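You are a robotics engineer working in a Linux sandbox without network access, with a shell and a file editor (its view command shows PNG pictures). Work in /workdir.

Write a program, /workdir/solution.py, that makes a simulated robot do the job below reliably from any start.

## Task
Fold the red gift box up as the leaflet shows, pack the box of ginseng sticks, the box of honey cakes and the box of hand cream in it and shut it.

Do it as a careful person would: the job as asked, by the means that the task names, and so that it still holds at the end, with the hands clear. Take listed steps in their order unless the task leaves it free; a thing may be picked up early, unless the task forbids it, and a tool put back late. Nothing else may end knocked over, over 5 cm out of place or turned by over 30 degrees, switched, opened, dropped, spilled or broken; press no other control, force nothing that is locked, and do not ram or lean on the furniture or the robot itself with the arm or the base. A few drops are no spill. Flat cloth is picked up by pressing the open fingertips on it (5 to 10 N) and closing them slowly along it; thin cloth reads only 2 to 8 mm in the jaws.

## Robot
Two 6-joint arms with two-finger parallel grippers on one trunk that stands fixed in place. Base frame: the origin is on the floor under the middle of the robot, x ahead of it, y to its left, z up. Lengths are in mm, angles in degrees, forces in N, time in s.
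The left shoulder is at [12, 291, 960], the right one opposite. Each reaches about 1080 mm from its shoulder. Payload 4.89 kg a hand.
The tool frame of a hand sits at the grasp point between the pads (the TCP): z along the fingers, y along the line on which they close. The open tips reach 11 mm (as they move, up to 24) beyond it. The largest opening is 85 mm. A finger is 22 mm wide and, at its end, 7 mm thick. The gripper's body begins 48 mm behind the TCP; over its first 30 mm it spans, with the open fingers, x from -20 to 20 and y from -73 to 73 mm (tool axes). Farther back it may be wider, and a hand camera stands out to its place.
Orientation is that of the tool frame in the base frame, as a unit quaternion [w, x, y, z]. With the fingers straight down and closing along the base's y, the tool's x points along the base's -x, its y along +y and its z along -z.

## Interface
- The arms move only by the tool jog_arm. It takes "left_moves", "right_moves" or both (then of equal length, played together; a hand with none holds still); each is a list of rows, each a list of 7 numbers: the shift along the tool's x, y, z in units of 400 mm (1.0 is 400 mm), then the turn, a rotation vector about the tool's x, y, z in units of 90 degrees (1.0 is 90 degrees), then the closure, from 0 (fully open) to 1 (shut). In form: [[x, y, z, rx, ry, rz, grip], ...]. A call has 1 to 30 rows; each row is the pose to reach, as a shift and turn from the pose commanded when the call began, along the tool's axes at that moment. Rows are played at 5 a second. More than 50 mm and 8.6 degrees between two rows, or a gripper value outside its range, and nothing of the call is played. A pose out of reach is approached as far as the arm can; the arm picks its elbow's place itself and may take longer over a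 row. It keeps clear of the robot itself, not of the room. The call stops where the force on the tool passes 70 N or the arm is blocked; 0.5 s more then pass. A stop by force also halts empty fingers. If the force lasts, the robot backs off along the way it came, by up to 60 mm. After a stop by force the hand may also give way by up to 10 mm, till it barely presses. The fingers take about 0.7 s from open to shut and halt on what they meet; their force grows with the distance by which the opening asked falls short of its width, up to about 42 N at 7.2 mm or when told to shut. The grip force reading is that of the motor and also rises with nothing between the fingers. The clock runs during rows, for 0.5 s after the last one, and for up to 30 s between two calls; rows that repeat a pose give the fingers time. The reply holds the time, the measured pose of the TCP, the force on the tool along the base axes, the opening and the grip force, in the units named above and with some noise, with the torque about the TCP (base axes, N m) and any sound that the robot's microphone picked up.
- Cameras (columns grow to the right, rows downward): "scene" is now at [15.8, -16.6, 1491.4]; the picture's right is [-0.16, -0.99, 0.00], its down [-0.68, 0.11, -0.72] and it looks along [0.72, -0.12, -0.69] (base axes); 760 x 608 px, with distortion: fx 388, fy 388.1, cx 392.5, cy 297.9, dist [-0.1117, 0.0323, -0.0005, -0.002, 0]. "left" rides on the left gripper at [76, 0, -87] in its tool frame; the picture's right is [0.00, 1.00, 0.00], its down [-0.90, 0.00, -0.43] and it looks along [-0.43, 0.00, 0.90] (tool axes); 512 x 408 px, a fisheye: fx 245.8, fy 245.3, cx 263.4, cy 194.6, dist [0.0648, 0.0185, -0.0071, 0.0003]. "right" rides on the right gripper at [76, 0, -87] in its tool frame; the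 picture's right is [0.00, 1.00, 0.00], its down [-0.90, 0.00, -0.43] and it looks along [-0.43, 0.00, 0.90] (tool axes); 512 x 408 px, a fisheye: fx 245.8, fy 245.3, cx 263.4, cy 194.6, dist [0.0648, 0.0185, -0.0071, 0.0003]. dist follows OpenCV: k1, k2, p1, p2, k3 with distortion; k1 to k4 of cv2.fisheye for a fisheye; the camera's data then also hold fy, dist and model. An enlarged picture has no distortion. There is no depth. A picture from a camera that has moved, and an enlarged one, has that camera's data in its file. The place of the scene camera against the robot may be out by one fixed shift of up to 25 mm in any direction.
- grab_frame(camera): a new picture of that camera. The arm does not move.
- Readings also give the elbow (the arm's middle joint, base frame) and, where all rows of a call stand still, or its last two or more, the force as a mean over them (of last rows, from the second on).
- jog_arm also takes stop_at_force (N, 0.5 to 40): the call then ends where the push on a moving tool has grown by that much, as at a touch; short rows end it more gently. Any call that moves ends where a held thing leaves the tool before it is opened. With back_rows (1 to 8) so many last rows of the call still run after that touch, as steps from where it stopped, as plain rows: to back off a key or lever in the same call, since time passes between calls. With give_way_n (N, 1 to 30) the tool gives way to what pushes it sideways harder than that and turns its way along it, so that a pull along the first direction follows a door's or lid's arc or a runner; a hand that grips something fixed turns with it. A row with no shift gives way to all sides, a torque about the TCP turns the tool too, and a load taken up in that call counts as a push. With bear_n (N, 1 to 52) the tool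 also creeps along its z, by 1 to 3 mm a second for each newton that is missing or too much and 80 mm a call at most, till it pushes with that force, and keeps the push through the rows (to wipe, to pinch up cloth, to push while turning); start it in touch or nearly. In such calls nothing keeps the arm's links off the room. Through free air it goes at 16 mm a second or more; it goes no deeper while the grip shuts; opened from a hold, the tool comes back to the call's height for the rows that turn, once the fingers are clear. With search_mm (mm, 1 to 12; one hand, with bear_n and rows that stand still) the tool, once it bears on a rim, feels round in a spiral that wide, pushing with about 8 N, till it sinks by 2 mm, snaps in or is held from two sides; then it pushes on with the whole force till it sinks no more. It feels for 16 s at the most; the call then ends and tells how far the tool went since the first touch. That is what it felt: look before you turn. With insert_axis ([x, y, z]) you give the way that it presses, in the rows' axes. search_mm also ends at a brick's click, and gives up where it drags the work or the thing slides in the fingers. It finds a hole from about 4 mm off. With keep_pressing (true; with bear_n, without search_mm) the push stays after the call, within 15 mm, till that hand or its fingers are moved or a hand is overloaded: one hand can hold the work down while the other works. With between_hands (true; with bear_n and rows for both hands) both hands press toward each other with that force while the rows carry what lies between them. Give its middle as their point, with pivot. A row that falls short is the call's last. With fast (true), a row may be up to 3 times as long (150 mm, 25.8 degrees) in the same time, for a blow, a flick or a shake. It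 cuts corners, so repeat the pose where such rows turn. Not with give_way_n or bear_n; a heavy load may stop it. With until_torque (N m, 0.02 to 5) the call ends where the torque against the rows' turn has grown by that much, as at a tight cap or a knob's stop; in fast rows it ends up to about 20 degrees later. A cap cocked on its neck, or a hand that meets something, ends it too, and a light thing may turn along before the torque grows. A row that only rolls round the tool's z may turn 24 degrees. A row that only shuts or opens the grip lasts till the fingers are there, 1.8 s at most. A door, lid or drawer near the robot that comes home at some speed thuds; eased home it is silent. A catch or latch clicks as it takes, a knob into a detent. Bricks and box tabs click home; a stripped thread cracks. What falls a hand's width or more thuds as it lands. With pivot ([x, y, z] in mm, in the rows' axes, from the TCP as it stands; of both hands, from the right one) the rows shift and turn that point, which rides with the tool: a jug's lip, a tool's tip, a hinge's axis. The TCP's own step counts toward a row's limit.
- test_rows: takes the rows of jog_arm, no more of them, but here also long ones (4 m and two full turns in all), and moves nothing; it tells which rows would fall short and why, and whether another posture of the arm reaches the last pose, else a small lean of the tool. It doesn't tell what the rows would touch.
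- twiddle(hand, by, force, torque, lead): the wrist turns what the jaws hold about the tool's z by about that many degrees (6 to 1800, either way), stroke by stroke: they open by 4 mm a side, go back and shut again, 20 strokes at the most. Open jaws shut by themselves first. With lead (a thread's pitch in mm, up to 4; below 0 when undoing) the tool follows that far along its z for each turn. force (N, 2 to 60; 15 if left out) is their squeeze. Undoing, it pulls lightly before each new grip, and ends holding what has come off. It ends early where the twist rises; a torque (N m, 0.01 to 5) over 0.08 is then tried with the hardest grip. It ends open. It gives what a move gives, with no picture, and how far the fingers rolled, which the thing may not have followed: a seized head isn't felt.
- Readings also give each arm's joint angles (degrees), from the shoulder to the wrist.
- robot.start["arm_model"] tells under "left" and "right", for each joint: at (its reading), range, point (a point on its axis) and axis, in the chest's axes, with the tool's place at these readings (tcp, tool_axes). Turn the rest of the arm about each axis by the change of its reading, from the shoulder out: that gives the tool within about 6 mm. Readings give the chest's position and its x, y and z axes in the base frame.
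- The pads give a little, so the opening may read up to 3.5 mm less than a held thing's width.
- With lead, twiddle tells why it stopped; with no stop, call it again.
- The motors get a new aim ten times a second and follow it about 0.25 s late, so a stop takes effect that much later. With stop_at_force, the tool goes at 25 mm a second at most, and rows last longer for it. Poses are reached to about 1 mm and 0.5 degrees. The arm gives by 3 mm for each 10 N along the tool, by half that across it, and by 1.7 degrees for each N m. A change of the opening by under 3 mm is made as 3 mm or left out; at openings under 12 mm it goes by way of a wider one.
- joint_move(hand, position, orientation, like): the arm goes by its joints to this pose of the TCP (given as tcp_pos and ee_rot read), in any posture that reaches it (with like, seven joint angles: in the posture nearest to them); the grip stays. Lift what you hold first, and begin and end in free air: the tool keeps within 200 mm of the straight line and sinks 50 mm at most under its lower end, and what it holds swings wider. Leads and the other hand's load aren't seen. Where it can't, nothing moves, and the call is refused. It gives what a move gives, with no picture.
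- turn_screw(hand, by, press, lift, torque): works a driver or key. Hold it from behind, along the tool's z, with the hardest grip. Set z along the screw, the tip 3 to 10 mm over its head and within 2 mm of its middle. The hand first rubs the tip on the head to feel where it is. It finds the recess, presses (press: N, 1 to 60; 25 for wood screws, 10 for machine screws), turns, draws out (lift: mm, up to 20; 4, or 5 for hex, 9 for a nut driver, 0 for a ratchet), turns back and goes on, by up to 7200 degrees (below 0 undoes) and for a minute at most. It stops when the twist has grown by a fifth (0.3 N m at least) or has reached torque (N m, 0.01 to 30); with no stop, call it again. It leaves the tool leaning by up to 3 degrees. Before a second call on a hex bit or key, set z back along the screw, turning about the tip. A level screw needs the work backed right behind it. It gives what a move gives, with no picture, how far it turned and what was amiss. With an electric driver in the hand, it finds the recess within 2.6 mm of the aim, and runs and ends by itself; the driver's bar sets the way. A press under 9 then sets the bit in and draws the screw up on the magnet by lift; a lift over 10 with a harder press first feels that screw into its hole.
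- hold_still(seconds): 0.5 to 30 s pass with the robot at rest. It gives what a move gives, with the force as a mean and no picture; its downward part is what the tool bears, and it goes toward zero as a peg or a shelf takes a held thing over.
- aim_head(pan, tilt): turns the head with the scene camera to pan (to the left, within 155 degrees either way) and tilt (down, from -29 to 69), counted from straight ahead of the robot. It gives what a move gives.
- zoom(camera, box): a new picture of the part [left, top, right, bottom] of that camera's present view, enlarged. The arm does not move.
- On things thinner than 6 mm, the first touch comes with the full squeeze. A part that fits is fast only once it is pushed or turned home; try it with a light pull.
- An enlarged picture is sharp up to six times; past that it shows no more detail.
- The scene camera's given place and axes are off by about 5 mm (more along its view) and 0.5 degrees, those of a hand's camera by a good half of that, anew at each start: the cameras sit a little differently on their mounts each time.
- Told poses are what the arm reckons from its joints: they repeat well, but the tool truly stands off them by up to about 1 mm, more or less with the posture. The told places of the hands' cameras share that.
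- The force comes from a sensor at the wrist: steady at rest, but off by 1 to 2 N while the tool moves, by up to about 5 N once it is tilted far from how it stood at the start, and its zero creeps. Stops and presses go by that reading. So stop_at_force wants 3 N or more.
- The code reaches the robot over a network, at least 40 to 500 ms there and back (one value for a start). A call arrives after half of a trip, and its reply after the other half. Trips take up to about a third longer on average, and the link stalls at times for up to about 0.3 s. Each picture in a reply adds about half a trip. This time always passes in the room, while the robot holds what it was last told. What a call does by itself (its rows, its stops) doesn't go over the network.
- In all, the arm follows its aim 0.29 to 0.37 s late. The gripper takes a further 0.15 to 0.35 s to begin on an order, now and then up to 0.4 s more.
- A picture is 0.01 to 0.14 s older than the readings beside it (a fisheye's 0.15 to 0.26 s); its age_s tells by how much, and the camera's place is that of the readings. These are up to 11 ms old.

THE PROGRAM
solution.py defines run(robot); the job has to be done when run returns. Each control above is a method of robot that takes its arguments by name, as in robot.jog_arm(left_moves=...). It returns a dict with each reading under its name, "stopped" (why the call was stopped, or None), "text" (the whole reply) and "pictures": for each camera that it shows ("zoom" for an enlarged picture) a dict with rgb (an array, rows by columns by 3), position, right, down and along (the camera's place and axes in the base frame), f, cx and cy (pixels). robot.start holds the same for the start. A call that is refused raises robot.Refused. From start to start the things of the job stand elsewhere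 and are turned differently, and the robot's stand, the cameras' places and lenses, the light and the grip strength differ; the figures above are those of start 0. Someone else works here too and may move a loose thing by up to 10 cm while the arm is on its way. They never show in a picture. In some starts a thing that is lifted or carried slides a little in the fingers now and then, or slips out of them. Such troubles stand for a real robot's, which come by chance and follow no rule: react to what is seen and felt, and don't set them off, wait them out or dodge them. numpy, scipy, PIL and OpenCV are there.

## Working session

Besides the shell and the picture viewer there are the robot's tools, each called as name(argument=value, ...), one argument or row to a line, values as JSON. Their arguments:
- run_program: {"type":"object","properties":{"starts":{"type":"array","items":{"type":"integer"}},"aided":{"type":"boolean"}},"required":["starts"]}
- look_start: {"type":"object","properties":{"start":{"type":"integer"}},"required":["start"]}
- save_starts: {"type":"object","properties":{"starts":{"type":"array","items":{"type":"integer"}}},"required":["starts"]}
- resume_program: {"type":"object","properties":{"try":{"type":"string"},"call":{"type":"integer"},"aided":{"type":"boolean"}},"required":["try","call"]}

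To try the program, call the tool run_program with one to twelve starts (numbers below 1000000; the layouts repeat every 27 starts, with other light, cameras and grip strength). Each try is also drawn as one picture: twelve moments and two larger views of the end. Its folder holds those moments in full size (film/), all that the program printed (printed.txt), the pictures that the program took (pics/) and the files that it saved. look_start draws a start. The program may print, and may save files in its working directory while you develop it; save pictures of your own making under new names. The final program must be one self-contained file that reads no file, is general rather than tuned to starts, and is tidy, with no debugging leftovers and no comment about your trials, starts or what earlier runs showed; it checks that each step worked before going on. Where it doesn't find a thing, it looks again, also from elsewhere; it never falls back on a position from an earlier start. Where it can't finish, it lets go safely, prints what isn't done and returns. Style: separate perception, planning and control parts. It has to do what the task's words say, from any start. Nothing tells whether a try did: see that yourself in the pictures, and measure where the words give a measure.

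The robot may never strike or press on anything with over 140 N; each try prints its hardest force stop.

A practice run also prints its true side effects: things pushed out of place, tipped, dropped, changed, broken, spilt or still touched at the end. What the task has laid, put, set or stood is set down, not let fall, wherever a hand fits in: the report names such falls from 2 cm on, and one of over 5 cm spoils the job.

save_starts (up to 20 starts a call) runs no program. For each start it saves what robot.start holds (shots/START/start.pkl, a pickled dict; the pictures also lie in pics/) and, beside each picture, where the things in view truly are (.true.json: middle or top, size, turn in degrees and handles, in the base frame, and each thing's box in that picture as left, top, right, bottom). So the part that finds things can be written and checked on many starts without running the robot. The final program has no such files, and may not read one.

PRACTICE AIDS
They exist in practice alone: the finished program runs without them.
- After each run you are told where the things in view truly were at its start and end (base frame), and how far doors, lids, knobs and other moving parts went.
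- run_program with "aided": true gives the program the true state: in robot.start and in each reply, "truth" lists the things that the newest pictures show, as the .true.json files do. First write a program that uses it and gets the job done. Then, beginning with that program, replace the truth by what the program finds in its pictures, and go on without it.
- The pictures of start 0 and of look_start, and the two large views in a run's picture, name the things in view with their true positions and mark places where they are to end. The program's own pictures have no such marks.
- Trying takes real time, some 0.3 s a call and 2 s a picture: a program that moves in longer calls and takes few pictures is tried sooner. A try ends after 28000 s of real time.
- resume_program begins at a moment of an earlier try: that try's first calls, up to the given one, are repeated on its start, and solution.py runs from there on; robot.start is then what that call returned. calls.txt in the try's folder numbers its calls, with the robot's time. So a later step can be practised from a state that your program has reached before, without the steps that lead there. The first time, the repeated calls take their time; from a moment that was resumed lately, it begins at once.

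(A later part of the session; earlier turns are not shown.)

View /workdir/runs/056_start306/film.png

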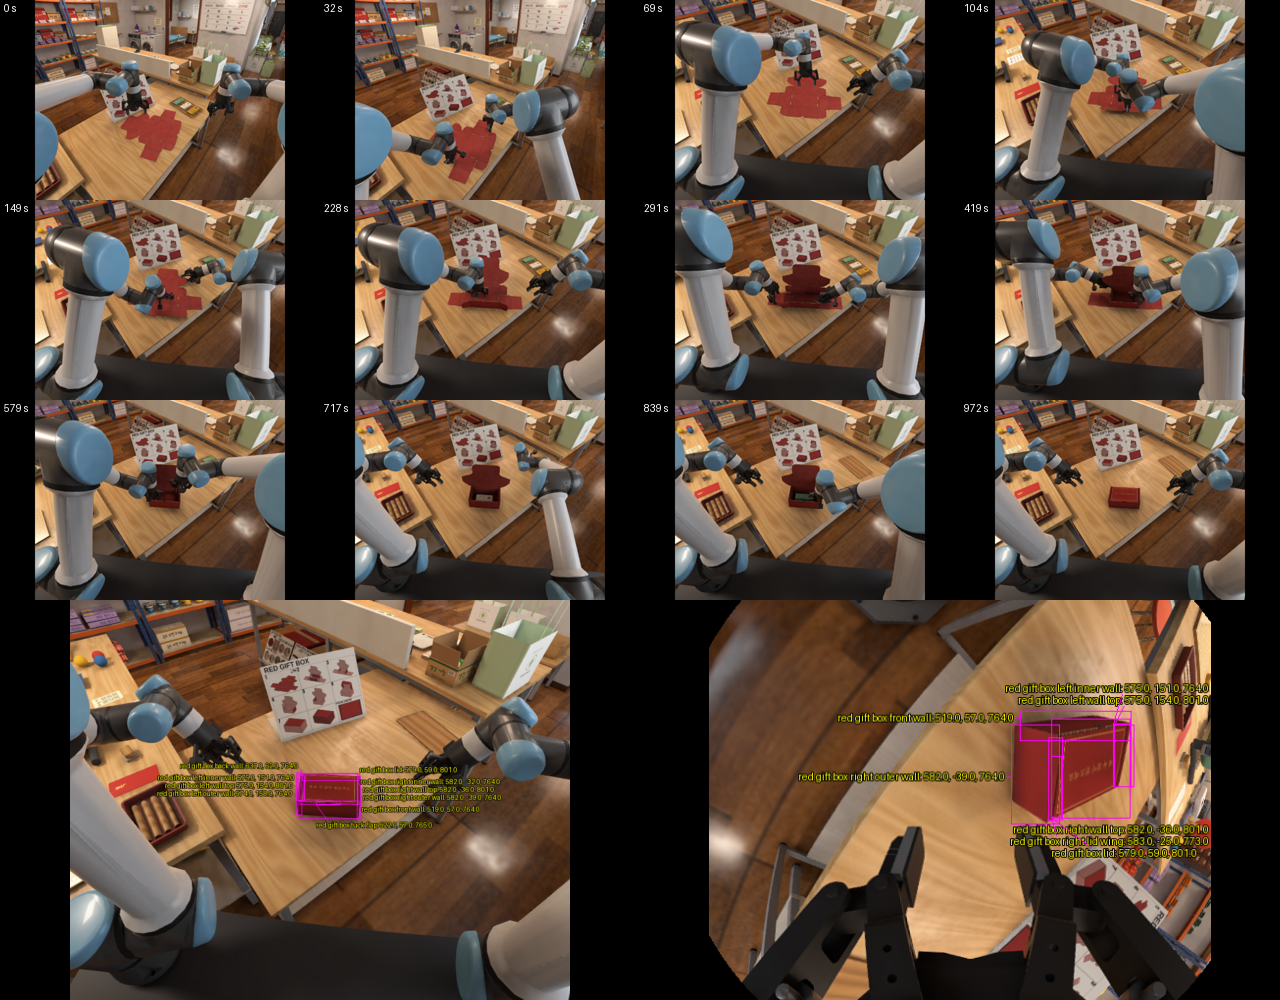

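```bash
cd /workdir; for s in 302 304 305 306; do cat runs/056_start$s/printed.txt; ls runs/056_start$s; done; head -5 runs/056_start302/calls.txt | cut -c1-200
```

```text
The gift box is folded, packed and shut.
calls.txt
film
film.png
pics
printed.txt
solution.py
The gift box is folded, packed and shut.
calls.txt
film
film.png
pics
printed.txt
solution.py
The gift box is folded, packed and shut.
calls.txt
film
film.png
pics
printed.txt
solution.py
The gift box is folded, packed and shut.
calls.txt
film
film.png
pics
printed.txt
solution.py
1 0.2 s grab_frame
2 6.7 s jog_arm
3 7.0 s grab_frame
4 7.5 s grab_frame
5 10.0 s jog_arm
```

run_program(
  starts=[307,309,310,315],
  aided=false,
)

```text
start 307: the program ran to its end; ended at 803 s after 397 calls; force stops 0; side effects: none; picture: runs/057_start307/film.png
truly, at the start (base frame, mm): red gift box middle [681.0, -91.0, 726.0], turned -13.0 degrees; box of ginseng sticks middle [962.0, -438.0, 737.0], turned -26.0 degrees; red gift box inside top [682.0, -87.0, 728.0], turned -13.0 degrees; box of honey cakes middle [1001.0, -355.0, 737.0], turned -26.0 degrees; box of hand cream middle [1041.0, -272.0, 737.0], turned -26.0 degrees; red gift box left back ear middle [583.0, 28.0, 726.0], turned to 0.0 degrees (shut 90.0, open 0.0); red gift box left lid wing middle [610.0, 121.0, 726.0], turned to 0.0 degrees (shut 90.0, open 0.0); red gift box left wall top middle [508.0, -53.0, 726.0], turned to 0.0 degrees (shut 90.0, open 0.0); red gift box left outer wall middle [548.0, -61.0, 726.0], turned to -0.0 degrees (shut 90.0, open 0.0); red gift box left inner wall middle [469.0, -44.0, 726.0], turned to 0.0 degrees (shut 90.0, open 0.0); red gift box back wall middle [702.0, 3.0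, 726.0], turned to -0.0 degrees (shut 90.0, open 0.0); red gift box lid middle [722.0, 96.0, 726.0], turned to -0.0 degrees (shut 90.0, open 0.0); red gift box front wall middle [660.0, -185.0, 726.0], turned to 0.0 degrees (shut 90.0, open 0.0); red gift box tuck flap middle [742.0, 185.0, 726.0], turned to -0.0 degrees (shut 90.0, open 0.0); red gift box left front ear middle [542.0, -157.0, 726.0], turned to -0.0 degrees (shut 90.0, open 0.0); red gift box right front ear middle [779.0, -210.0, 726.0], turned to -0.0 degrees (shut 90.0, open 0.0)
truly, at the end (base frame, mm): red gift box middle [576.0, 59.0, 726.0], turned -88.0 degrees; red gift box right wall top middle [579.0, -36.0, 801.0], turned to 90.8 degrees (shut 90.0, open 0.0); red gift box left wall top middle [572.0, 154.0, 801.0], turned to 92.4 degrees (shut 90.0, open 0.0); red gift box right front ear middle [546.0, -37.0, 763.0], turned to 89.5 degrees (shut 90.0, open 0.0); red gift box right outer wall middle [579.0, -39.0, 764.0], turned to 89.6 degrees (shut 90.0, open 0.0); red gift box left outer wall middle [572.0, 157.0, 764.0], turned to 89.6 degrees (shut 90.0, open 0.0); red gift box left front ear middle [539.0, 153.0, 763.0], turned to 89.5 degrees (shut 90.0, open 0.0); red gift box right inner wall middle [579.0, -32.0, 764.0], turned to 88.6 degrees (shut 90.0, open 0.0); red gift box right lid wing middle [580.0, -25.0, 773.0], turned to 96.4 degrees (shut 90.0, open 0.0); red gift box left inner wall middle [572.0, 150.0, 764.0], turned to 87.0 degrees (shut 90.0, open 0.0); red gift box left lid wing middle [574.0, 143.0, 773.0], turned to 96.1 degrees (shut 90.0, open 0.0); red gift box lid middle [576.0, 59.0, 800.0], turned to 90.1 degrees (shut 90.0, open 0.0); red gift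 box tuck flap middle [519.0, 57.0, 765.0], turned to 89.6 degrees (shut 90.0, open 0.0); red gift box front wall middle [516.0, 57.0, 764.0], turned to 89.3 degrees (shut 90.0, open 0.0); red gift box back wall middle [634.0, 61.0, 764.0], turned to 91.0 degrees (shut 90.0, open 0.0)
truly, parts that move: red gift box left back ear turns from 90 (shut) to 0 (open) degrees: 0 at the start, -38.2 to 146.8 on the way, 89.5 at the end; red gift box left lid wing turns from 90 (shut) to 0 (open) degrees: 0 at the start, 0 to 162.9 on the way, 96.1 at the end; red gift box left wall top turns from 90 (shut) to 0 (open) degrees: 0 at the start, -0.8 to 97.2 on the way, 92.4 at the end; red gift box left outer wall turns from 90 (shut) to 0 (open) degrees: -0 at the start, -0 to 90.3 on the way, 89.6 at the end; red gift box left inner wall turns from 90 (shut) to 0 (open) degrees: 0 at the start, 0 to 109.1 on the way, 87 at the end; red gift box back wall turns from 90 (shut) to 0 (open) degrees: -0 at the start, -0.7 to 150.7 on the way, 91 at the end; red gift box lid turns from 90 (shut) to 0 (open) degrees: -0 at the start, -1.6 to 90.1 on the way, 90.1 at the end; red gift box front wall turns from 90 (shut) to 0 (open) degrees: 0 at the start, 0 to 148.3 on the way, 89.3 at the end
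The gift box is folded, packed and shut.

start 309: the program ran to its end; ended at 834 s after 417 calls; force stops 0; side effects: none; picture: runs/057_start309/film.png
truly, at the start (base frame, mm): red gift box middle [687.0, -126.0, 726.0], turned -29.0 degrees; box of ginseng sticks middle [947.0, -392.0, 737.0], turned -37.0 degrees; red gift box inside top [689.0, -123.0, 728.0], turned -29.0 degrees; box of honey cakes middle [1002.0, -319.0, 737.0], turned -37.0 degrees; box of hand cream middle [1058.0, -246.0, 737.0], turned -37.0 degrees; red gift box left back ear middle [627.0, 16.0, 726.0], turned to 0.0 degrees (shut 90.0, open 0.0); red gift box left lid wing middle [680.0, 97.0, 726.0], turned to 0.0 degrees (shut 90.0, open 0.0); red gift box left inner wall middle [497.0, -21.0, 726.0], turned to 0.0 degrees (shut 90.0, open 0.0); red gift box left wall top middle [533.0, -40.0, 726.0], turned to 0.0 degrees (shut 90.0, open 0.0); red gift box front wall middle [640.0, -210.0, 726.0], turned to 0.0 degrees (shut 90.0, open 0.0); red gift box left outer wall middle [568.0, -60.0, 726.0], turned to -0.0 degrees (shut 90.0, open 0.0); red gift box right front ear middle [747.0, -268.0, 726.0], turned to -0.0 degrees (shut 90.0, open 0.0); red gift box left front ear middle [535.0, -150.0, 726.0], turned to -0.0 degrees (shut 90.0, open 0.0); red gift box back wall middle [734.0, -42.0, 726.0], turned to -0.0 degrees (shut 90.0, open 0.0); red gift box lid middle [780.0, 41.0, 726.0], turned to -0.0 degrees (shut 90.0, open 0.0); red gift box tuck flap middle [825.0, 121.0, 726.0], turned to -0.0 degrees (shut 90.0, open 0.0)
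truly, at the end (base frame, mm): red gift box middle [576.0, 62.0, 726.0], turned -89.0 degrees; red gift box left wall top middle [574.0, 158.0, 801.0], turned to 93.3 degrees (shut 90.0, open 0.0); red gift box right wall top middle [578.0, -33.0, 801.0], turned to 92.6 degrees (shut 90.0, open 0.0); red gift box left outer wall middle [573.0, 161.0, 764.0], turned to 89.7 degrees (shut 90.0, open 0.0); red gift box right outer wall middle [578.0, -36.0, 764.0], turned to 89.7 degrees (shut 90.0, open 0.0); red gift box left front ear middle [541.0, 157.0, 763.0], turned to 89.5 degrees (shut 90.0, open 0.0); red gift box right front ear middle [545.0, -33.0, 763.0], turned to 89.5 degrees (shut 90.0, open 0.0); red gift box left inner wall middle [574.0, 154.0, 764.0], turned to 86.1 degrees (shut 90.0, open 0.0); red gift box left lid wing middle [575.0, 147.0, 772.0], turned to 94.6 degrees (shut 90.0, open 0.0); red gift box right inner wall middle [578.0, -29.0, 764.0], turned to 86.8 degrees (shut 90.0, open 0.0); red gift box right lid wing middle [579.0, -22.0, 772.0], turned to 95.0 degrees (shut 90.0, open 0.0); red gift box lid middle [576.0, 62.0, 800.0], turned to 90.6 degrees (shut 90.0, open 0.0); red gift box tuck flap middle [519.0, 61.0, 764.0], turned to 89.1 degrees (shut 90.0, open 0.0); red gift box front wall middle [516.0, 61.0, 764.0], turned to 89.3 degrees (shut 90.0, open 0.0); red gift box back wall middle [634.0, 64.0, 764.0], turned to 91.0 degrees (shut 90.0, open 0.0)
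truly, parts that move: red gift box left back ear turns from 90 (shut) to 0 (open) degrees: 0 at the start, -38.5 to 146.8 on the way, 89.5 at the end; red gift box left lid wing turns from 90 (shut) to 0 (open) degrees: 0 at the start, 0 to 160.4 on the way, 94.6 at the end; red gift box left inner wall turns from 90 (shut) to 0 (open) degrees: 0 at the start, 0 to 109.9 on the way, 86.1 at the end; red gift box left wall top turns from 90 (shut) to 0 (open) degrees: 0 at the start, -0.7 to 97.5 on the way, 93.3 at the end; red gift box front wall turns from 90 (shut) to 0 (open) degrees: 0 at the start, 0 to 148.8 on the way, 89.3 at the end; red gift box left outer wall turns from 90 (shut) to 0 (open) degrees: -0 at the start, -0 to 90.3 on the way, 89.7 at the end; red gift box right front ear turns from 90 (shut) to 0 (open) degrees: -0 at the start, -34.6 to 151.5 on the way, 89.5 at the end; red gift box left front ear turns from 90 (shut) to 0 (open) degrees: -0 at the start, -34.6 to 147.4 on the way, 89.5 at the end
The gift box is folded, packed and shut.

start 310: the program ran to its end; ended at 929 s after 408 calls; force stops 0; side effects: none; picture: runs/057_start310/film.png
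truly, at the start (base frame, mm): red gift box middle [644.0, -133.0, 726.0], turned -34.0 degrees; box of ginseng sticks middle [979.0, -481.0, 737.0], turned -26.0 degrees; red gift box inside top [647.0, -130.0, 728.0], turned -34.0 degrees; box of honey cakes middle [1019.0, -398.0, 737.0], turned -26.0 degrees; box of hand cream middle [1059.0, -316.0, 737.0], turned -26.0 degrees; red gift box right front ear middle [691.0, -280.0, 726.0], turned to -0.0 degrees (shut 90.0, open 0.0); red gift box left back ear middle [598.0, 14.0, 726.0], turned to 0.0 degrees (shut 90.0, open 0.0); red gift box left lid wing middle [657.0, 90.0, 726.0], turned to 0.0 degrees (shut 90.0, open 0.0); red gift box left inner wall middle [465.0, -10.0, 726.0], turned to 0.0 degrees (shut 90.0, open 0.0); red gift box left wall top middle [499.0, -33.0, 726.0], turned to 0.0 degrees (shut 90.0, open 0.0); red gift box front wall middle [590.0, -212.0, 726.0], turned to -0.0 degrees (shut 90.0, open 0.0); red gift box left outer wall middle [532.0, -56.0, 726.0], turned to -0.0 degrees (shut 90.0, open 0.0); red gift box right wall top middle [790.0, -233.0, 726.0], turned to 0.0 degrees (shut 90.0, open 0.0); red gift box right outer wall middle [757.0, -210.0, 726.0], turned to -0.0 degrees (shut 90.0, open 0.0); red gift box right inner wall middle [824.0, -256.0, 726.0], turned to 0.0 degrees (shut 90.0, open 0.0); red gift box back wall middle [699.0, -53.0, 726.0], turned to -0.0 degrees (shut 90.0, open 0.0)
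truly, at the end (base frame, mm): red gift box middle [578.0, 61.0, 726.0], turned -88.0 degrees; red gift box left wall top middle [575.0, 156.0, 801.0], turned to 92.9 degrees (shut 90.0, open 0.0); red gift box right wall top middle [581.0, -34.0, 801.0], turned to 92.8 degrees (shut 90.0, open 0.0); red gift box left outer wall middle [575.0, 159.0, 764.0], turned to 89.7 degrees (shut 90.0, open 0.0); red gift box right front ear middle [548.0, -35.0, 763.0], turned to 89.5 degrees (shut 90.0, open 0.0); red gift box right outer wall middle [581.0, -38.0, 764.0], turned to 89.7 degrees (shut 90.0, open 0.0); red gift box left front ear middle [543.0, 155.0, 763.0], turned to 89.5 degrees (shut 90.0, open 0.0); red gift box left inner wall middle [576.0, 152.0, 764.0], turned to 86.6 degrees (shut 90.0, open 0.0); red gift box right inner wall middle [581.0, -31.0, 764.0], turned to 86.6 degrees (shut 90.0, open 0.0); red gift box right lid wing middle [582.0, -25.0, 772.0], turned to 92.3 degrees (shut 90.0, open 0.0); red gift box left lid wing middle [577.0, 145.0, 772.0], turned to 95.1 degrees (shut 90.0, open 0.0); red gift box lid middle [579.0, 61.0, 800.0], turned to 91.0 degrees (shut 90.0, open 0.0); red gift box tuck flap middle [522.0, 59.0, 763.0], turned to 88.7 degrees (shut 90.0, open 0.0); red gift box front wall middle [519.0, 59.0, 764.0], turned to 89.3 degrees (shut 90.0, open 0.0); red gift box back wall middle [637.0, 62.0, 764.0], turned to 91.0 degrees (shut 90.0, open 0.0)
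truly, parts that move: red gift box right front ear turns from 90 (shut) to 0 (open) degrees: -0 at the start, -39.1 to 150.6 on the way, 89.5 at the end; red gift box left back ear turns from 90 (shut) to 0 (open) degrees: 0 at the start, -37.6 to 147.3 on the way, 89.5 at the end; red gift box left lid wing turns from 90 (shut) to 0 (open) degrees: 0 at the start, 0 to 162.5 on the way, 95.1 at the end; red gift box left inner wall turns from 90 (shut) to 0 (open) degrees: 0 at the start, 0 to 108.7 on the way, 86.6 at the end; red gift box left wall top turns from 90 (shut) to 0 (open) degrees: 0 at the start, -0.9 to 97.1 on the way, 92.9 at the end; red gift box front wall turns from 90 (shut) to 0 (open) degrees: -0 at the start, -0 to 149.8 on the way, 89.3 at the end; red gift box left outer wall turns from 90 (shut) to 0 (open) degrees: -0 at the start, -0 to 90.3 on the way, 89.7 at the end; red gift box right wall top turns from 90 (shut) to 0 (open) degrees: 0 at the start, -0.1 to 97.7 on the way, 92.8 at the end
The gift box is folded, packed and shut.

start 315: the program ran to its end; ended at 823 s after 419 calls; force stops 0; side effects: none; picture: runs/057_start315/film.png
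truly, at the start (base frame, mm): red gift box middle [692.0, -157.0, 726.0], turned -58.0 degrees; box of ginseng sticks middle [995.0, -445.0, 737.0], turned -33.0 degrees; red gift box inside top [696.0, -155.0, 728.0], turned -58.0 degrees; box of honey cakes middle [1045.0, -367.0, 737.0], turned -33.0 degrees; box of hand cream middle [1095.0, -290.0, 737.0], turned -33.0 degrees; red gift box left inner wall middle [576.0, 27.0, 726.0], turned to 0.0 degrees (shut 90.0, open 0.0); red gift box left wall top middle [598.0, -7.0, 726.0], turned to 0.0 degrees (shut 90.0, open 0.0); red gift box left back ear middle [708.0, -3.0, 726.0], turned to 0.0 degrees (shut 90.0, open 0.0); red gift box left outer wall middle [620.0, -42.0, 726.0], turned to -0.0 degrees (shut 90.0, open 0.0); red gift box left lid wing middle [792.0, 43.0, 726.0], turned to 0.0 degrees (shut 90.0, open 0.0); red gift box left front ear middle [547.0, -105.0, 726.0], turned to -0.0 degrees (shut 90.0, open 0.0); red gift box back wall middle [774.0, -105.0, 726.0], turned to -0.0 degrees (shut 90.0, open 0.0); red gift box lid middle [854.0, -54.0, 726.0], turned to -0.0 degrees (shut 90.0, open 0.0); red gift box front wall middle [611.0, -208.0, 726.0], turned to 0.0 degrees (shut 90.0, open 0.0); red gift box tuck flap middle [931.0, -6.0, 726.0], turned to -0.0 degrees (shut 90.0, open 0.0); red gift box right front ear middle [677.0, -310.0, 726.0], turned to -0.0 degrees (shut 90.0, open 0.0)
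truly, at the end (base frame, mm): red gift box middle [582.0, 61.0, 726.0], turned -89.0 degrees; red gift box left wall top middle [580.0, 156.0, 801.0], turned to 92.4 degrees (shut 90.0, open 0.0); red gift box right wall top middle [583.0, -34.0, 801.0], turned to 92.5 degrees (shut 90.0, open 0.0); red gift box left outer wall middle [580.0, 160.0, 764.0], turned to 89.6 degrees (shut 90.0, open 0.0); red gift box left front ear middle [547.0, 156.0, 763.0], turned to 89.5 degrees (shut 90.0, open 0.0); red gift box right outer wall middle [583.0, -37.0, 764.0], turned to 89.6 degrees (shut 90.0, open 0.0); red gift box right front ear middle [550.0, -35.0, 763.0], turned to 89.5 degrees (shut 90.0, open 0.0); red gift box left inner wall middle [580.0, 152.0, 764.0], turned to 87.1 degrees (shut 90.0, open 0.0); red gift box right inner wall middle [583.0, -30.0, 764.0], turned to 87.0 degrees (shut 90.0, open 0.0); red gift box left lid wing middle [582.0, 145.0, 771.0], turned to 95.7 degrees (shut 90.0, open 0.0); red gift box right lid wing middle [585.0, -24.0, 771.0], turned to 94.6 degrees (shut 90.0, open 0.0); red gift box lid middle [582.0, 61.0, 799.0], turned to 91.1 degrees (shut 90.0, open 0.0); red gift box front wall middle [522.0, 60.0, 764.0], turned to 89.3 degrees (shut 90.0, open 0.0); red gift box tuck flap middle [525.0, 60.0, 763.0], turned to 88.5 degrees (shut 90.0, open 0.0); red gift box back wall middle [640.0, 62.0, 764.0], turned to 91.0 degrees (shut 90.0, open 0.0)
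truly, parts that move: red gift box left inner wall turns from 90 (shut) to 0 (open) degrees: 0 at the start, 0 to 109.6 on the way, 87.1 at the end; red gift box left wall top turns from 90 (shut) to 0 (open) degrees: 0 at the start, -0.8 to 96.1 on the way, 92.4 at the end; red gift box left back ear turns from 90 (shut) to 0 (open) degrees: 0 at the start, -36.1 to 147.5 on the way, 89.5 at the end; red gift box left outer wall turns from 90 (shut) to 0 (open) degrees: -0 at the start, -0 to 90.3 on the way, 89.6 at the end; red gift box left lid wing turns from 90 (shut) to 0 (open) degrees: 0 at the start, 0 to 162.1 on the way, 95.7 at the end; red gift box left front ear turns from 90 (shut) to 0 (open) degrees: -0 at the start, -37.9 to 145.7 on the way, 89.5 at the end; red gift box back wall turns from 90 (shut) to 0 (open) degrees: -0 at the start, -1.2 to 150.2 on the way, 91 at the end; red gift box lid turns from 90 (shut) to 0 (open) degrees: -0 at the start, -1.5 to 91.1 on the way, 91.1 at the end
The gift box is folded, packed and shut.
```

```bash
cd /workdir; cmp solution.py bak/solution056.py && cmp solution.py runs/057_start307/solution.py && echo same; for s in 307 309 310 315; do cat runs/057_start$s/printed.txt; done; ls runs | tail -4; ls runs/057_start307/film
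python3 - <<'E'
from PIL import Image, ImageDraw
import glob
runs=sorted(glob.glob('runs/056_*'))+sorted(glob.glob('runs/057_*'))
M=Image.new('RGB',(4*420,2*336))
for i,r in enumerate(runs):
    f=[p for p in sorted(glob.glob(r+'/pics/*zoom*.png'))][-1]
    im=Image.open(f).convert('RGB').resize((420,336)); ImageDraw.Draw(im).text((4,2),r[5:],fill=(0,255,0),font_size=16); M.paste(im,(i%4*420,i//4*336))
M.save('tmp/s.jpg',quality=88)
E
```

```text
same
The gift box is folded, packed and shut.
The gift box is folded, packed and shut.
The gift box is folded, packed and shut.
The gift box is folded, packed and shut.
057_start307
057_start309
057_start310
057_start315
00_0s.png
01_32s.png
02_49s.png
03_86s.png
04_126s.png
05_181s.png
06_231s.png
07_332s.png
08_472s.png
09_621s.png
10_689s.png
11_803s.png
```

View /workdir/tmp/s.jpg

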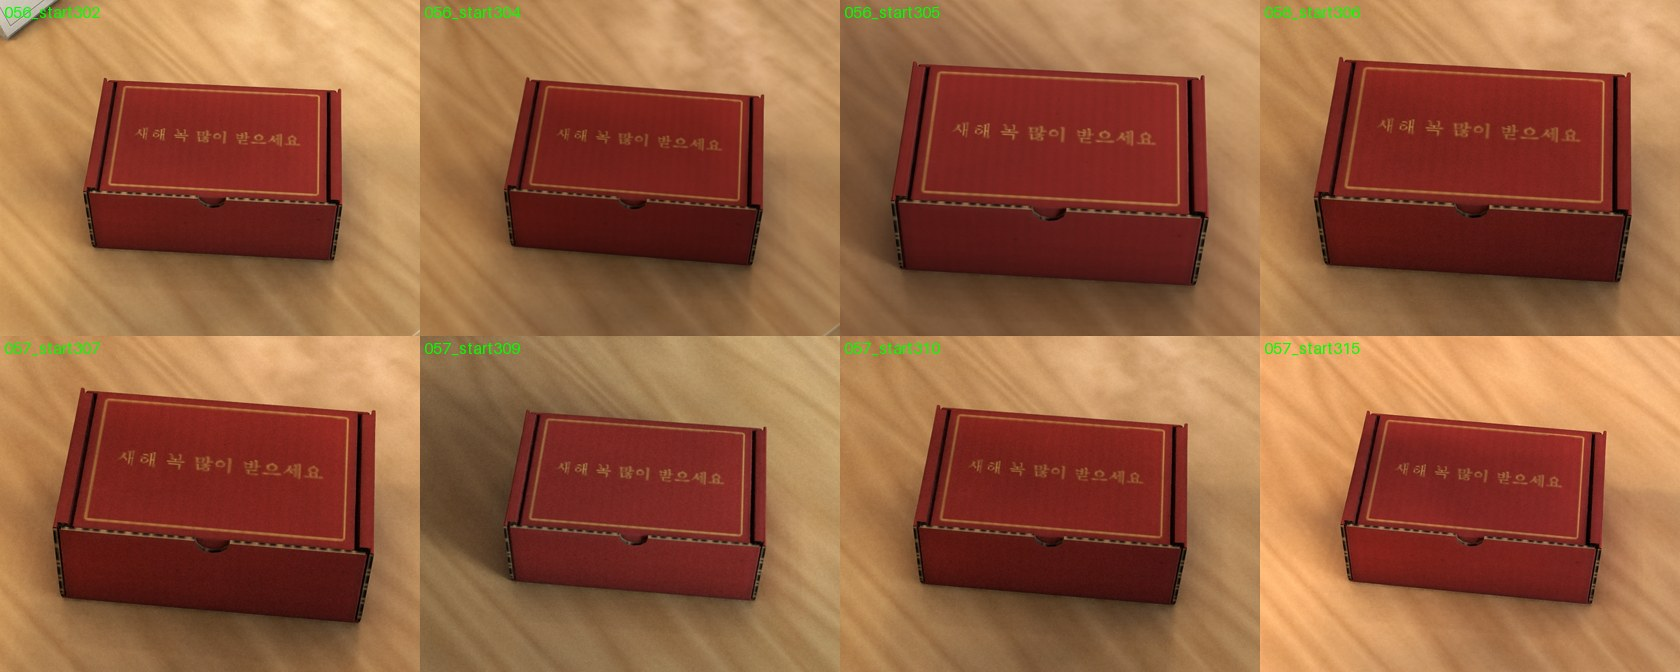

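run_program(
  starts=[316,320,321,322],
  aided=false,
)

```text
start 316: the program ran to its end; ended at 819 s after 421 calls; force stops 0; side effects: none; picture: runs/058_start316/film.png
truly, at the start (base frame, mm): red gift box middle [688.0, -168.0, 726.0], turned -60.0 degrees; box of ginseng sticks middle [962.0, -452.0, 737.0], turned -43.0 degrees; red gift box inside top [691.0, -166.0, 728.0], turned -60.0 degrees; box of honey cakes middle [1025.0, -385.0, 737.0], turned -43.0 degrees; box of hand cream middle [1087.0, -317.0, 737.0], turned -43.0 degrees; red gift box left inner wall middle [579.0, 20.0, 726.0], turned to 0.0 degrees (shut 90.0, open 0.0); red gift box right front ear middle [666.0, -320.0, 726.0], turned to -0.0 degrees (shut 90.0, open 0.0); red gift box left wall top middle [600.0, -14.0, 726.0], turned to 0.0 degrees (shut 90.0, open 0.0); red gift box left outer wall middle [620.0, -50.0, 726.0], turned to -0.0 degrees (shut 90.0, open 0.0); red gift box front wall middle [605.0, -216.0, 726.0], turned to -0.0 degrees (shut 90.0, open 0.0); red gift box left back ear middle [710.0, -15.0, 726.0], turned to 0.0 degrees (shut 90.0, open 0.0); red gift box left front ear middle [545.0, -110.0, 726.0], turned to -0.0 degrees (shut 90.0, open 0.0); red gift box right wall top middle [776.0, -321.0, 726.0], turned to 0.0 degrees (shut 90.0, open 0.0); red gift box right inner wall middle [796.0, -356.0, 726.0], turned to 0.0 degrees (shut 90.0, open 0.0); red gift box right outer wall middle [756.0, -285.0, 726.0], turned to -0.0 degrees (shut 90.0, open 0.0); red gift box left lid wing middle [796.0, 28.0, 726.0], turned to 0.0 degrees (shut 90.0, open 0.0)
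truly, at the end (base frame, mm): red gift box middle [583.0, 60.0, 726.0], turned -90.0 degrees; red gift box right wall top middle [583.0, -35.0, 802.0], turned to 87.4 degrees (shut 90.0, open 0.0); red gift box left wall top middle [582.0, 155.0, 801.0], turned to 93.2 degrees (shut 90.0, open 0.0); red gift box right outer wall middle [583.0, -39.0, 764.0], turned to 89.6 degrees (shut 90.0, open 0.0); red gift box right front ear middle [550.0, -35.0, 763.0], turned to 89.5 degrees (shut 90.0, open 0.0); red gift box left outer wall middle [582.0, 158.0, 764.0], turned to 89.7 degrees (shut 90.0, open 0.0); red gift box left front ear middle [549.0, 155.0, 763.0], turned to 89.5 degrees (shut 90.0, open 0.0); red gift box right inner wall middle [583.0, -32.0, 765.0], turned to 92.1 degrees (shut 90.0, open 0.0); red gift box left inner wall middle [582.0, 151.0, 764.0], turned to 86.3 degrees (shut 90.0, open 0.0); red gift box right lid wing middle [585.0, -25.0, 771.0], turned to 94.7 degrees (shut 90.0, open 0.0); red gift box left lid wing middle [584.0, 144.0, 771.0], turned to 95.6 degrees (shut 90.0, open 0.0); red gift box lid middle [583.0, 60.0, 799.0], turned to 91.3 degrees (shut 90.0, open 0.0); red gift box front wall middle [523.0, 60.0, 764.0], turned to 89.3 degrees (shut 90.0, open 0.0); red gift box tuck flap middle [526.0, 60.0, 763.0], turned to 88.3 degrees (shut 90.0, open 0.0); red gift box back wall middle [641.0, 60.0, 764.0], turned to 91.0 degrees (shut 90.0, open 0.0)
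truly, parts that move: red gift box left inner wall turns from 90 (shut) to 0 (open) degrees: 0 at the start, 0 to 109.8 on the way, 86.3 at the end; red gift box right front ear turns from 90 (shut) to 0 (open) degrees: -0 at the start, -40.5 to 148.1 on the way, 89.5 at the end; red gift box left wall top turns from 90 (shut) to 0 (open) degrees: 0 at the start, -0.8 to 96.8 on the way, 93.2 at the end; red gift box left outer wall turns from 90 (shut) to 0 (open) degrees: -0 at the start, -0 to 90.3 on the way, 89.7 at the end; red gift box front wall turns from 90 (shut) to 0 (open) degrees: -0 at the start, -0 to 150.2 on the way, 89.3 at the end; red gift box left back ear turns from 90 (shut) to 0 (open) degrees: 0 at the start, -34.7 to 148.2 on the way, 89.5 at the end; red gift box left front ear turns from 90 (shut) to 0 (open) degrees: -0 at the start, -40.5 to 145.5 on the way, 89.5 at the end; red gift box right wall top turns from 90 (shut) to 0 (open) degrees: 0 at the start, -0.1 to 97.8 on the way, 87.4 at the end
The gift box is folded, packed and shut.

start 320: the program ran to its end; ended at 866 s after 404 calls; force stops 0; side effects: none; picture: runs/058_start320/film.png
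truly, at the start (base frame, mm): red gift box middle [683.0, -105.0, 726.0], turned -20.0 degrees; box of ginseng sticks middle [944.0, -451.0, 737.0], turned -34.0 degrees; red gift box inside top [684.0, -101.0, 728.0], turned -20.0 degrees; box of honey cakes middle [996.0, -375.0, 737.0], turned -34.0 degrees; box of hand cream middle [1048.0, -299.0, 737.0], turned -34.0 degrees; red gift box left lid wing middle [638.0, 113.0, 726.0], turned to 0.0 degrees (shut 90.0, open 0.0); red gift box left back ear middle [600.0, 25.0, 726.0], turned to 0.0 degrees (shut 90.0, open 0.0); red gift box lid middle [747.0, 75.0, 726.0], turned to -0.0 degrees (shut 90.0, open 0.0); red gift box back wall middle [715.0, -14.0, 726.0], turned to -0.0 degrees (shut 90.0, open 0.0); red gift box left outer wall middle [555.0, -60.0, 726.0], turned to -0.0 degrees (shut 90.0, open 0.0); red gift box tuck flap middle [777.0, 161.0, 726.0], turned to -0.0 degrees (shut 90.0, open 0.0); red gift box left wall top middle [516.0, -46.0, 726.0], turned to 0.0 degrees (shut 90.0, open 0.0); red gift box left inner wall middle [478.0, -33.0, 726.0], turned to 0.0 degrees (shut 90.0, open 0.0); red gift box right lid wing middle [855.0, 36.0, 726.0], turned to 0.0 degrees (shut 90.0, open 0.0); red gift box right back ear middle [829.0, -56.0, 726.0], turned to 0.0 degrees (shut 90.0, open 0.0); red gift box left front ear middle [537.0, -154.0, 726.0], turned to -0.0 degrees (shut 90.0, open 0.0)
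truly, at the end (base frame, mm): red gift box middle [577.0, 56.0, 726.0], turned -90.0 degrees; red gift box right wall top middle [578.0, -39.0, 802.0], turned to 90.3 degrees (shut 90.0, open 0.0); red gift box left wall top middle [576.0, 151.0, 801.0], turned to 93.0 degrees (shut 90.0, open 0.0); red gift box right outer wall middle [578.0, -42.0, 764.0], turned to 89.6 degrees (shut 90.0, open 0.0); red gift box right front ear middle [545.0, -39.0, 763.0], turned to 89.5 degrees (shut 90.0, open 0.0); red gift box left outer wall middle [576.0, 155.0, 764.0], turned to 89.7 degrees (shut 90.0, open 0.0); red gift box right inner wall middle [578.0, -35.0, 765.0], turned to 89.2 degrees (shut 90.0, open 0.0); red gift box left front ear middle [543.0, 151.0, 763.0], turned to 89.5 degrees (shut 90.0, open 0.0); red gift box right lid wing middle [580.0, -29.0, 771.0], turned to 94.7 degrees (shut 90.0, open 0.0); red gift box left inner wall middle [576.0, 148.0, 764.0], turned to 86.4 degrees (shut 90.0, open 0.0); red gift box left lid wing middle [578.0, 140.0, 771.0], turned to 95.5 degrees (shut 90.0, open 0.0); red gift box lid middle [577.0, 56.0, 799.0], turned to 91.3 degrees (shut 90.0, open 0.0); red gift box front wall middle [518.0, 56.0, 764.0], turned to 89.3 degrees (shut 90.0, open 0.0); red gift box tuck flap middle [521.0, 56.0, 763.0], turned to 88.3 degrees (shut 90.0, open 0.0); red gift box back wall middle [636.0, 57.0, 764.0], turned to 91.0 degrees (shut 90.0, open 0.0)
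truly, parts that move: red gift box left lid wing turns from 90 (shut) to 0 (open) degrees: 0 at the start, 0 to 161.7 on the way, 95.5 at the end; red gift box left back ear turns from 90 (shut) to 0 (open) degrees: 0 at the start, -36.8 to 148.1 on the way, 89.5 at the end; red gift box lid turns from 90 (shut) to 0 (open) degrees: -0 at the start, -1.6 to 91.3 on the way, 91.3 at the end; red gift box back wall turns from 90 (shut) to 0 (open) degrees: -0 at the start, -0.7 to 150.3 on the way, 91 at the end; red gift box left outer wall turns from 90 (shut) to 0 (open) degrees: -0 at the start, -0 to 90.3 on the way, 89.7 at the end; red gift box tuck flap turns from 90 (shut) to 0 (open) degrees: -0 at the start, -0 to 114.3 on the way, 88.3 at the end; red gift box left wall top turns from 90 (shut) to 0 (open) degrees: 0 at the start, -0.7 to 96.9 on the way, 93 at the end; red gift box left inner wall turns from 90 (shut) to 0 (open) degrees: 0 at the start, 0 to 108.6 on the way, 86.4 at the end
The gift box is folded, packed and shut.

start 321: the program ran to its end; ended at 842 s after 408 calls; force stops 0; side effects: none; picture: runs/058_start321/film.png
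truly, at the start (base frame, mm): red gift box middle [716.0, -84.0, 726.0], turned -20.0 degrees; box of ginseng sticks middle [960.0, -410.0, 737.0], turned -35.0 degrees; red gift box inside top [718.0, -80.0, 728.0], turned -20.0 degrees; box of honey cakes middle [1013.0, -334.0, 737.0], turned -35.0 degrees; box of hand cream middle [1065.0, -259.0, 737.0], turned -35.0 degrees; red gift box left back ear middle [635.0, 47.0, 726.0], turned to 0.0 degrees (shut 90.0, open 0.0); red gift box left inner wall middle [513.0, -9.0, 726.0], turned to 0.0 degrees (shut 90.0, open 0.0); red gift box left wall top middle [551.0, -23.0, 726.0], turned to 0.0 degrees (shut 90.0, open 0.0); red gift box left lid wing middle [675.0, 135.0, 726.0], turned to 0.0 degrees (shut 90.0, open 0.0); red gift box left outer wall middle [589.0, -37.0, 726.0], turned to -0.0 degrees (shut 90.0, open 0.0); red gift box back wall middle [750.0, 7.0, 726.0], turned to -0.0 degrees (shut 90.0, open 0.0); red gift box left front ear middle [570.0, -131.0, 726.0], turned to -0.0 degrees (shut 90.0, open 0.0); red gift box lid middle [783.0, 96.0, 726.0], turned to -0.0 degrees (shut 90.0, open 0.0); red gift box tuck flap middle [814.0, 181.0, 726.0], turned to -0.0 degrees (shut 90.0, open 0.0); red gift box front wall middle [683.0, -174.0, 726.0], turned to 0.0 degrees (shut 90.0, open 0.0); red gift box right back ear middle [863.0, -37.0, 726.0], turned to 0.0 degrees (shut 90.0, open 0.0)
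truly, at the end (base frame, mm): red gift box middle [578.0, 59.0, 726.0], turned -89.0 degrees; red gift box right wall top middle [580.0, -36.0, 801.0], turned to 93.1 degrees (shut 90.0, open 0.0); red gift box left wall top middle [576.0, 154.0, 801.0], turned to 92.4 degrees (shut 90.0, open 0.0); red gift box right outer wall middle [580.0, -40.0, 764.0], turned to 89.7 degrees (shut 90.0, open 0.0); red gift box right front ear middle [547.0, -37.0, 763.0], turned to 89.5 degrees (shut 90.0, open 0.0); red gift box left outer wall middle [576.0, 157.0, 764.0], turned to 89.6 degrees (shut 90.0, open 0.0); red gift box left front ear middle [543.0, 153.0, 763.0], turned to 89.5 degrees (shut 90.0, open 0.0); red gift box right inner wall middle [579.0, -33.0, 764.0], turned to 86.3 degrees (shut 90.0, open 0.0); red gift box right lid wing middle [581.0, -26.0, 772.0], turned to 94.4 degrees (shut 90.0, open 0.0); red gift box left inner wall middle [576.0, 150.0, 764.0], turned to 87.0 degrees (shut 90.0, open 0.0); red gift box left lid wing middle [577.0, 143.0, 772.0], turned to 95.4 degrees (shut 90.0, open 0.0); red gift box lid middle [578.0, 59.0, 800.0], turned to 90.2 degrees (shut 90.0, open 0.0); red gift box tuck flap middle [521.0, 58.0, 765.0], turned to 89.5 degrees (shut 90.0, open 0.0); red gift box front wall middle [518.0, 57.0, 764.0], turned to 89.3 degrees (shut 90.0, open 0.0); red gift box back wall middle [636.0, 60.0, 764.0], turned to 91.0 degrees (shut 90.0, open 0.0)
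truly, parts that move: red gift box left back ear turns from 90 (shut) to 0 (open) degrees: 0 at the start, -36.6 to 147.6 on the way, 89.5 at the end; red gift box left inner wall turns from 90 (shut) to 0 (open) degrees: 0 at the start, 0 to 108.4 on the way, 87 at the end; red gift box left wall top turns from 90 (shut) to 0 (open) degrees: 0 at the start, -0.8 to 97.2 on the way, 92.4 at the end; red gift box left lid wing turns from 90 (shut) to 0 (open) degrees: 0 at the start, 0 to 161.7 on the way, 95.4 at the end; red gift box left outer wall turns from 90 (shut) to 0 (open) degrees: -0 at the start, -0 to 90.3 on the way, 89.6 at the end; red gift box back wall turns from 90 (shut) to 0 (open) degrees: -0 at the start, -0.9 to 150.3 on the way, 91 at the end; red gift box left front ear turns from 90 (shut) to 0 (open) degrees: -0 at the start, -34.9 to 146.8 on the way, 89.5 at the end; red gift box lid turns from 90 (shut) to 0 (open) degrees: -0 at the start, -1.5 to 90.2 on the way, 90.2 at the end
The gift box is folded, packed and shut.

start 322: the program ran to its end; ended at 829 s after 415 calls; force stops 0; side effects: none; picture: runs/058_start322/film.png
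truly, at the start (base frame, mm): red gift box middle [665.0, -160.0, 726.0], turned -52.0 degrees; box of ginseng sticks middle [959.0, -400.0, 737.0], turned -39.0 degrees; red gift box inside top [669.0, -158.0, 728.0], turned -52.0 degrees; box of honey cakes middle [1017.0, -329.0, 737.0], turned -39.0 degrees; box of hand cream middle [1075.0, -258.0, 737.0], turned -39.0 degrees; red gift box left back ear middle [665.0, -6.0, 726.0], turned to 0.0 degrees (shut 90.0, open 0.0); red gift box left lid wing middle [744.0, 49.0, 726.0], turned to 0.0 degrees (shut 90.0, open 0.0); red gift box left wall top middle [556.0, -22.0, 726.0], turned to 0.0 degrees (shut 90.0, open 0.0); red gift box left outer wall middle [581.0, -54.0, 726.0], turned to -0.0 degrees (shut 90.0, open 0.0); red gift box left inner wall middle [531.0, 10.0, 726.0], turned to 0.0 degrees (shut 90.0, open 0.0); red gift box back wall middle [741.0, -100.0, 726.0], turned to -0.0 degrees (shut 90.0, open 0.0); red gift box lid middle [816.0, -41.0, 726.0], turned to -0.0 degrees (shut 90.0, open 0.0); red gift box front wall middle [590.0, -220.0, 726.0], turned to -0.0 degrees (shut 90.0, open 0.0); red gift box left front ear middle [516.0, -124.0, 726.0], turned to -0.0 degrees (shut 90.0, open 0.0); red gift box right front ear middle [666.0, -314.0, 726.0], turned to -0.0 degrees (shut 90.0, open 0.0); red gift box tuck flap middle [887.0, 15.0, 726.0], turned to -0.0 degrees (shut 90.0, open 0.0)
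truly, at the end (base frame, mm): red gift box middle [585.0, 54.0, 726.0], turned -87.0 degrees; red gift box right wall top middle [589.0, -41.0, 801.0], turned to 92.5 degrees (shut 90.0, open 0.0); red gift box left wall top middle [581.0, 149.0, 801.0], turned to 92.9 degrees (shut 90.0, open 0.0); red gift box right front ear middle [556.0, -43.0, 763.0], turned to 89.5 degrees (shut 90.0, open 0.0); red gift box right outer wall middle [589.0, -45.0, 764.0], turned to 89.6 degrees (shut 90.0, open 0.0); red gift box right inner wall middle [589.0, -38.0, 764.0], turned to 86.9 degrees (shut 90.0, open 0.0); red gift box right lid wing middle [591.0, -31.0, 771.0], turned to 94.9 degrees (shut 90.0, open 0.0); red gift box left outer wall middle [581.0, 152.0, 764.0], turned to 89.7 degrees (shut 90.0, open 0.0); red gift box left front ear middle [548.0, 147.0, 763.0], turned to 89.5 degrees (shut 90.0, open 0.0); red gift box left inner wall middle [581.0, 145.0, 764.0], turned to 86.5 degrees (shut 90.0, open 0.0); red gift box left lid wing middle [583.0, 138.0, 771.0], turned to 96.2 degrees (shut 90.0, open 0.0); red gift box lid middle [585.0, 54.0, 799.0], turned to 91.3 degrees (shut 90.0, open 0.0); red gift box front wall middle [526.0, 51.0, 764.0], turned to 89.4 degrees (shut 90.0, open 0.0); red gift box tuck flap middle [529.0, 51.0, 763.0], turned to 88.3 degrees (shut 90.0, open 0.0); red gift box back wall middle [643.0, 56.0, 764.0], turned to 91.0 degrees (shut 90.0, open 0.0)
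truly, parts that move: red gift box left back ear turns from 90 (shut) to 0 (open) degrees: 0 at the start, -35.7 to 147.1 on the way, 89.5 at the end; red gift box left lid wing turns from 90 (shut) to 0 (open) degrees: 0 at the start, 0 to 162.8 on the way, 96.2 at the end; red gift box left wall top turns from 90 (shut) to 0 (open) degrees: 0 at the start, -0.8 to 96.7 on the way, 92.9 at the end; red gift box left outer wall turns from 90 (shut) to 0 (open) degrees: -0 at the start, -0 to 90.3 on the way, 89.7 at the end; red gift box left inner wall turns from 90 (shut) to 0 (open) degrees: 0 at the start, 0 to 102.1 on the way, 86.5 at the end; red gift box back wall turns from 90 (shut) to 0 (open) degrees: -0 at the start, -0.7 to 150.1 on the way, 91 at the end; red gift box lid turns from 90 (shut) to 0 (open) degrees: -0 at the start, -1.2 to 91.3 on the way, 91.3 at the end; red gift box front wall turns from 90 (shut) to 0 (open) degrees: -0 at the start, -0 to 148.2 on the way, 89.4 at the end
The gift box is folded, packed and shut.
```

```bash
cd /workdir; cat > tmp/packed.py <<'E'
from PIL import Image, ImageDraw
import glob,sys
runs=sum([sorted(glob.glob('runs/'+p+'_*')) for p in sys.argv[1:]],[])
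M=Image.new('RGB',(4*420,(len(runs)+3)//4*336))
for i,r in enumerate(runs):
    f=sorted(glob.glob(r+'/pics/*zoom*.png'))[-4]
    im=Image.open(f).convert('RGB').resize((420,336)); ImageDraw.Draw(im).text((4,2),r[5:],fill=(0,255,0),font_size=16); M.paste(im,(i%4*420,i//4*336))
M.save('tmp/s.jpg',quality=88)
E
python3 tmp/packed.py 056 057 058
```

```text
(no output)
```

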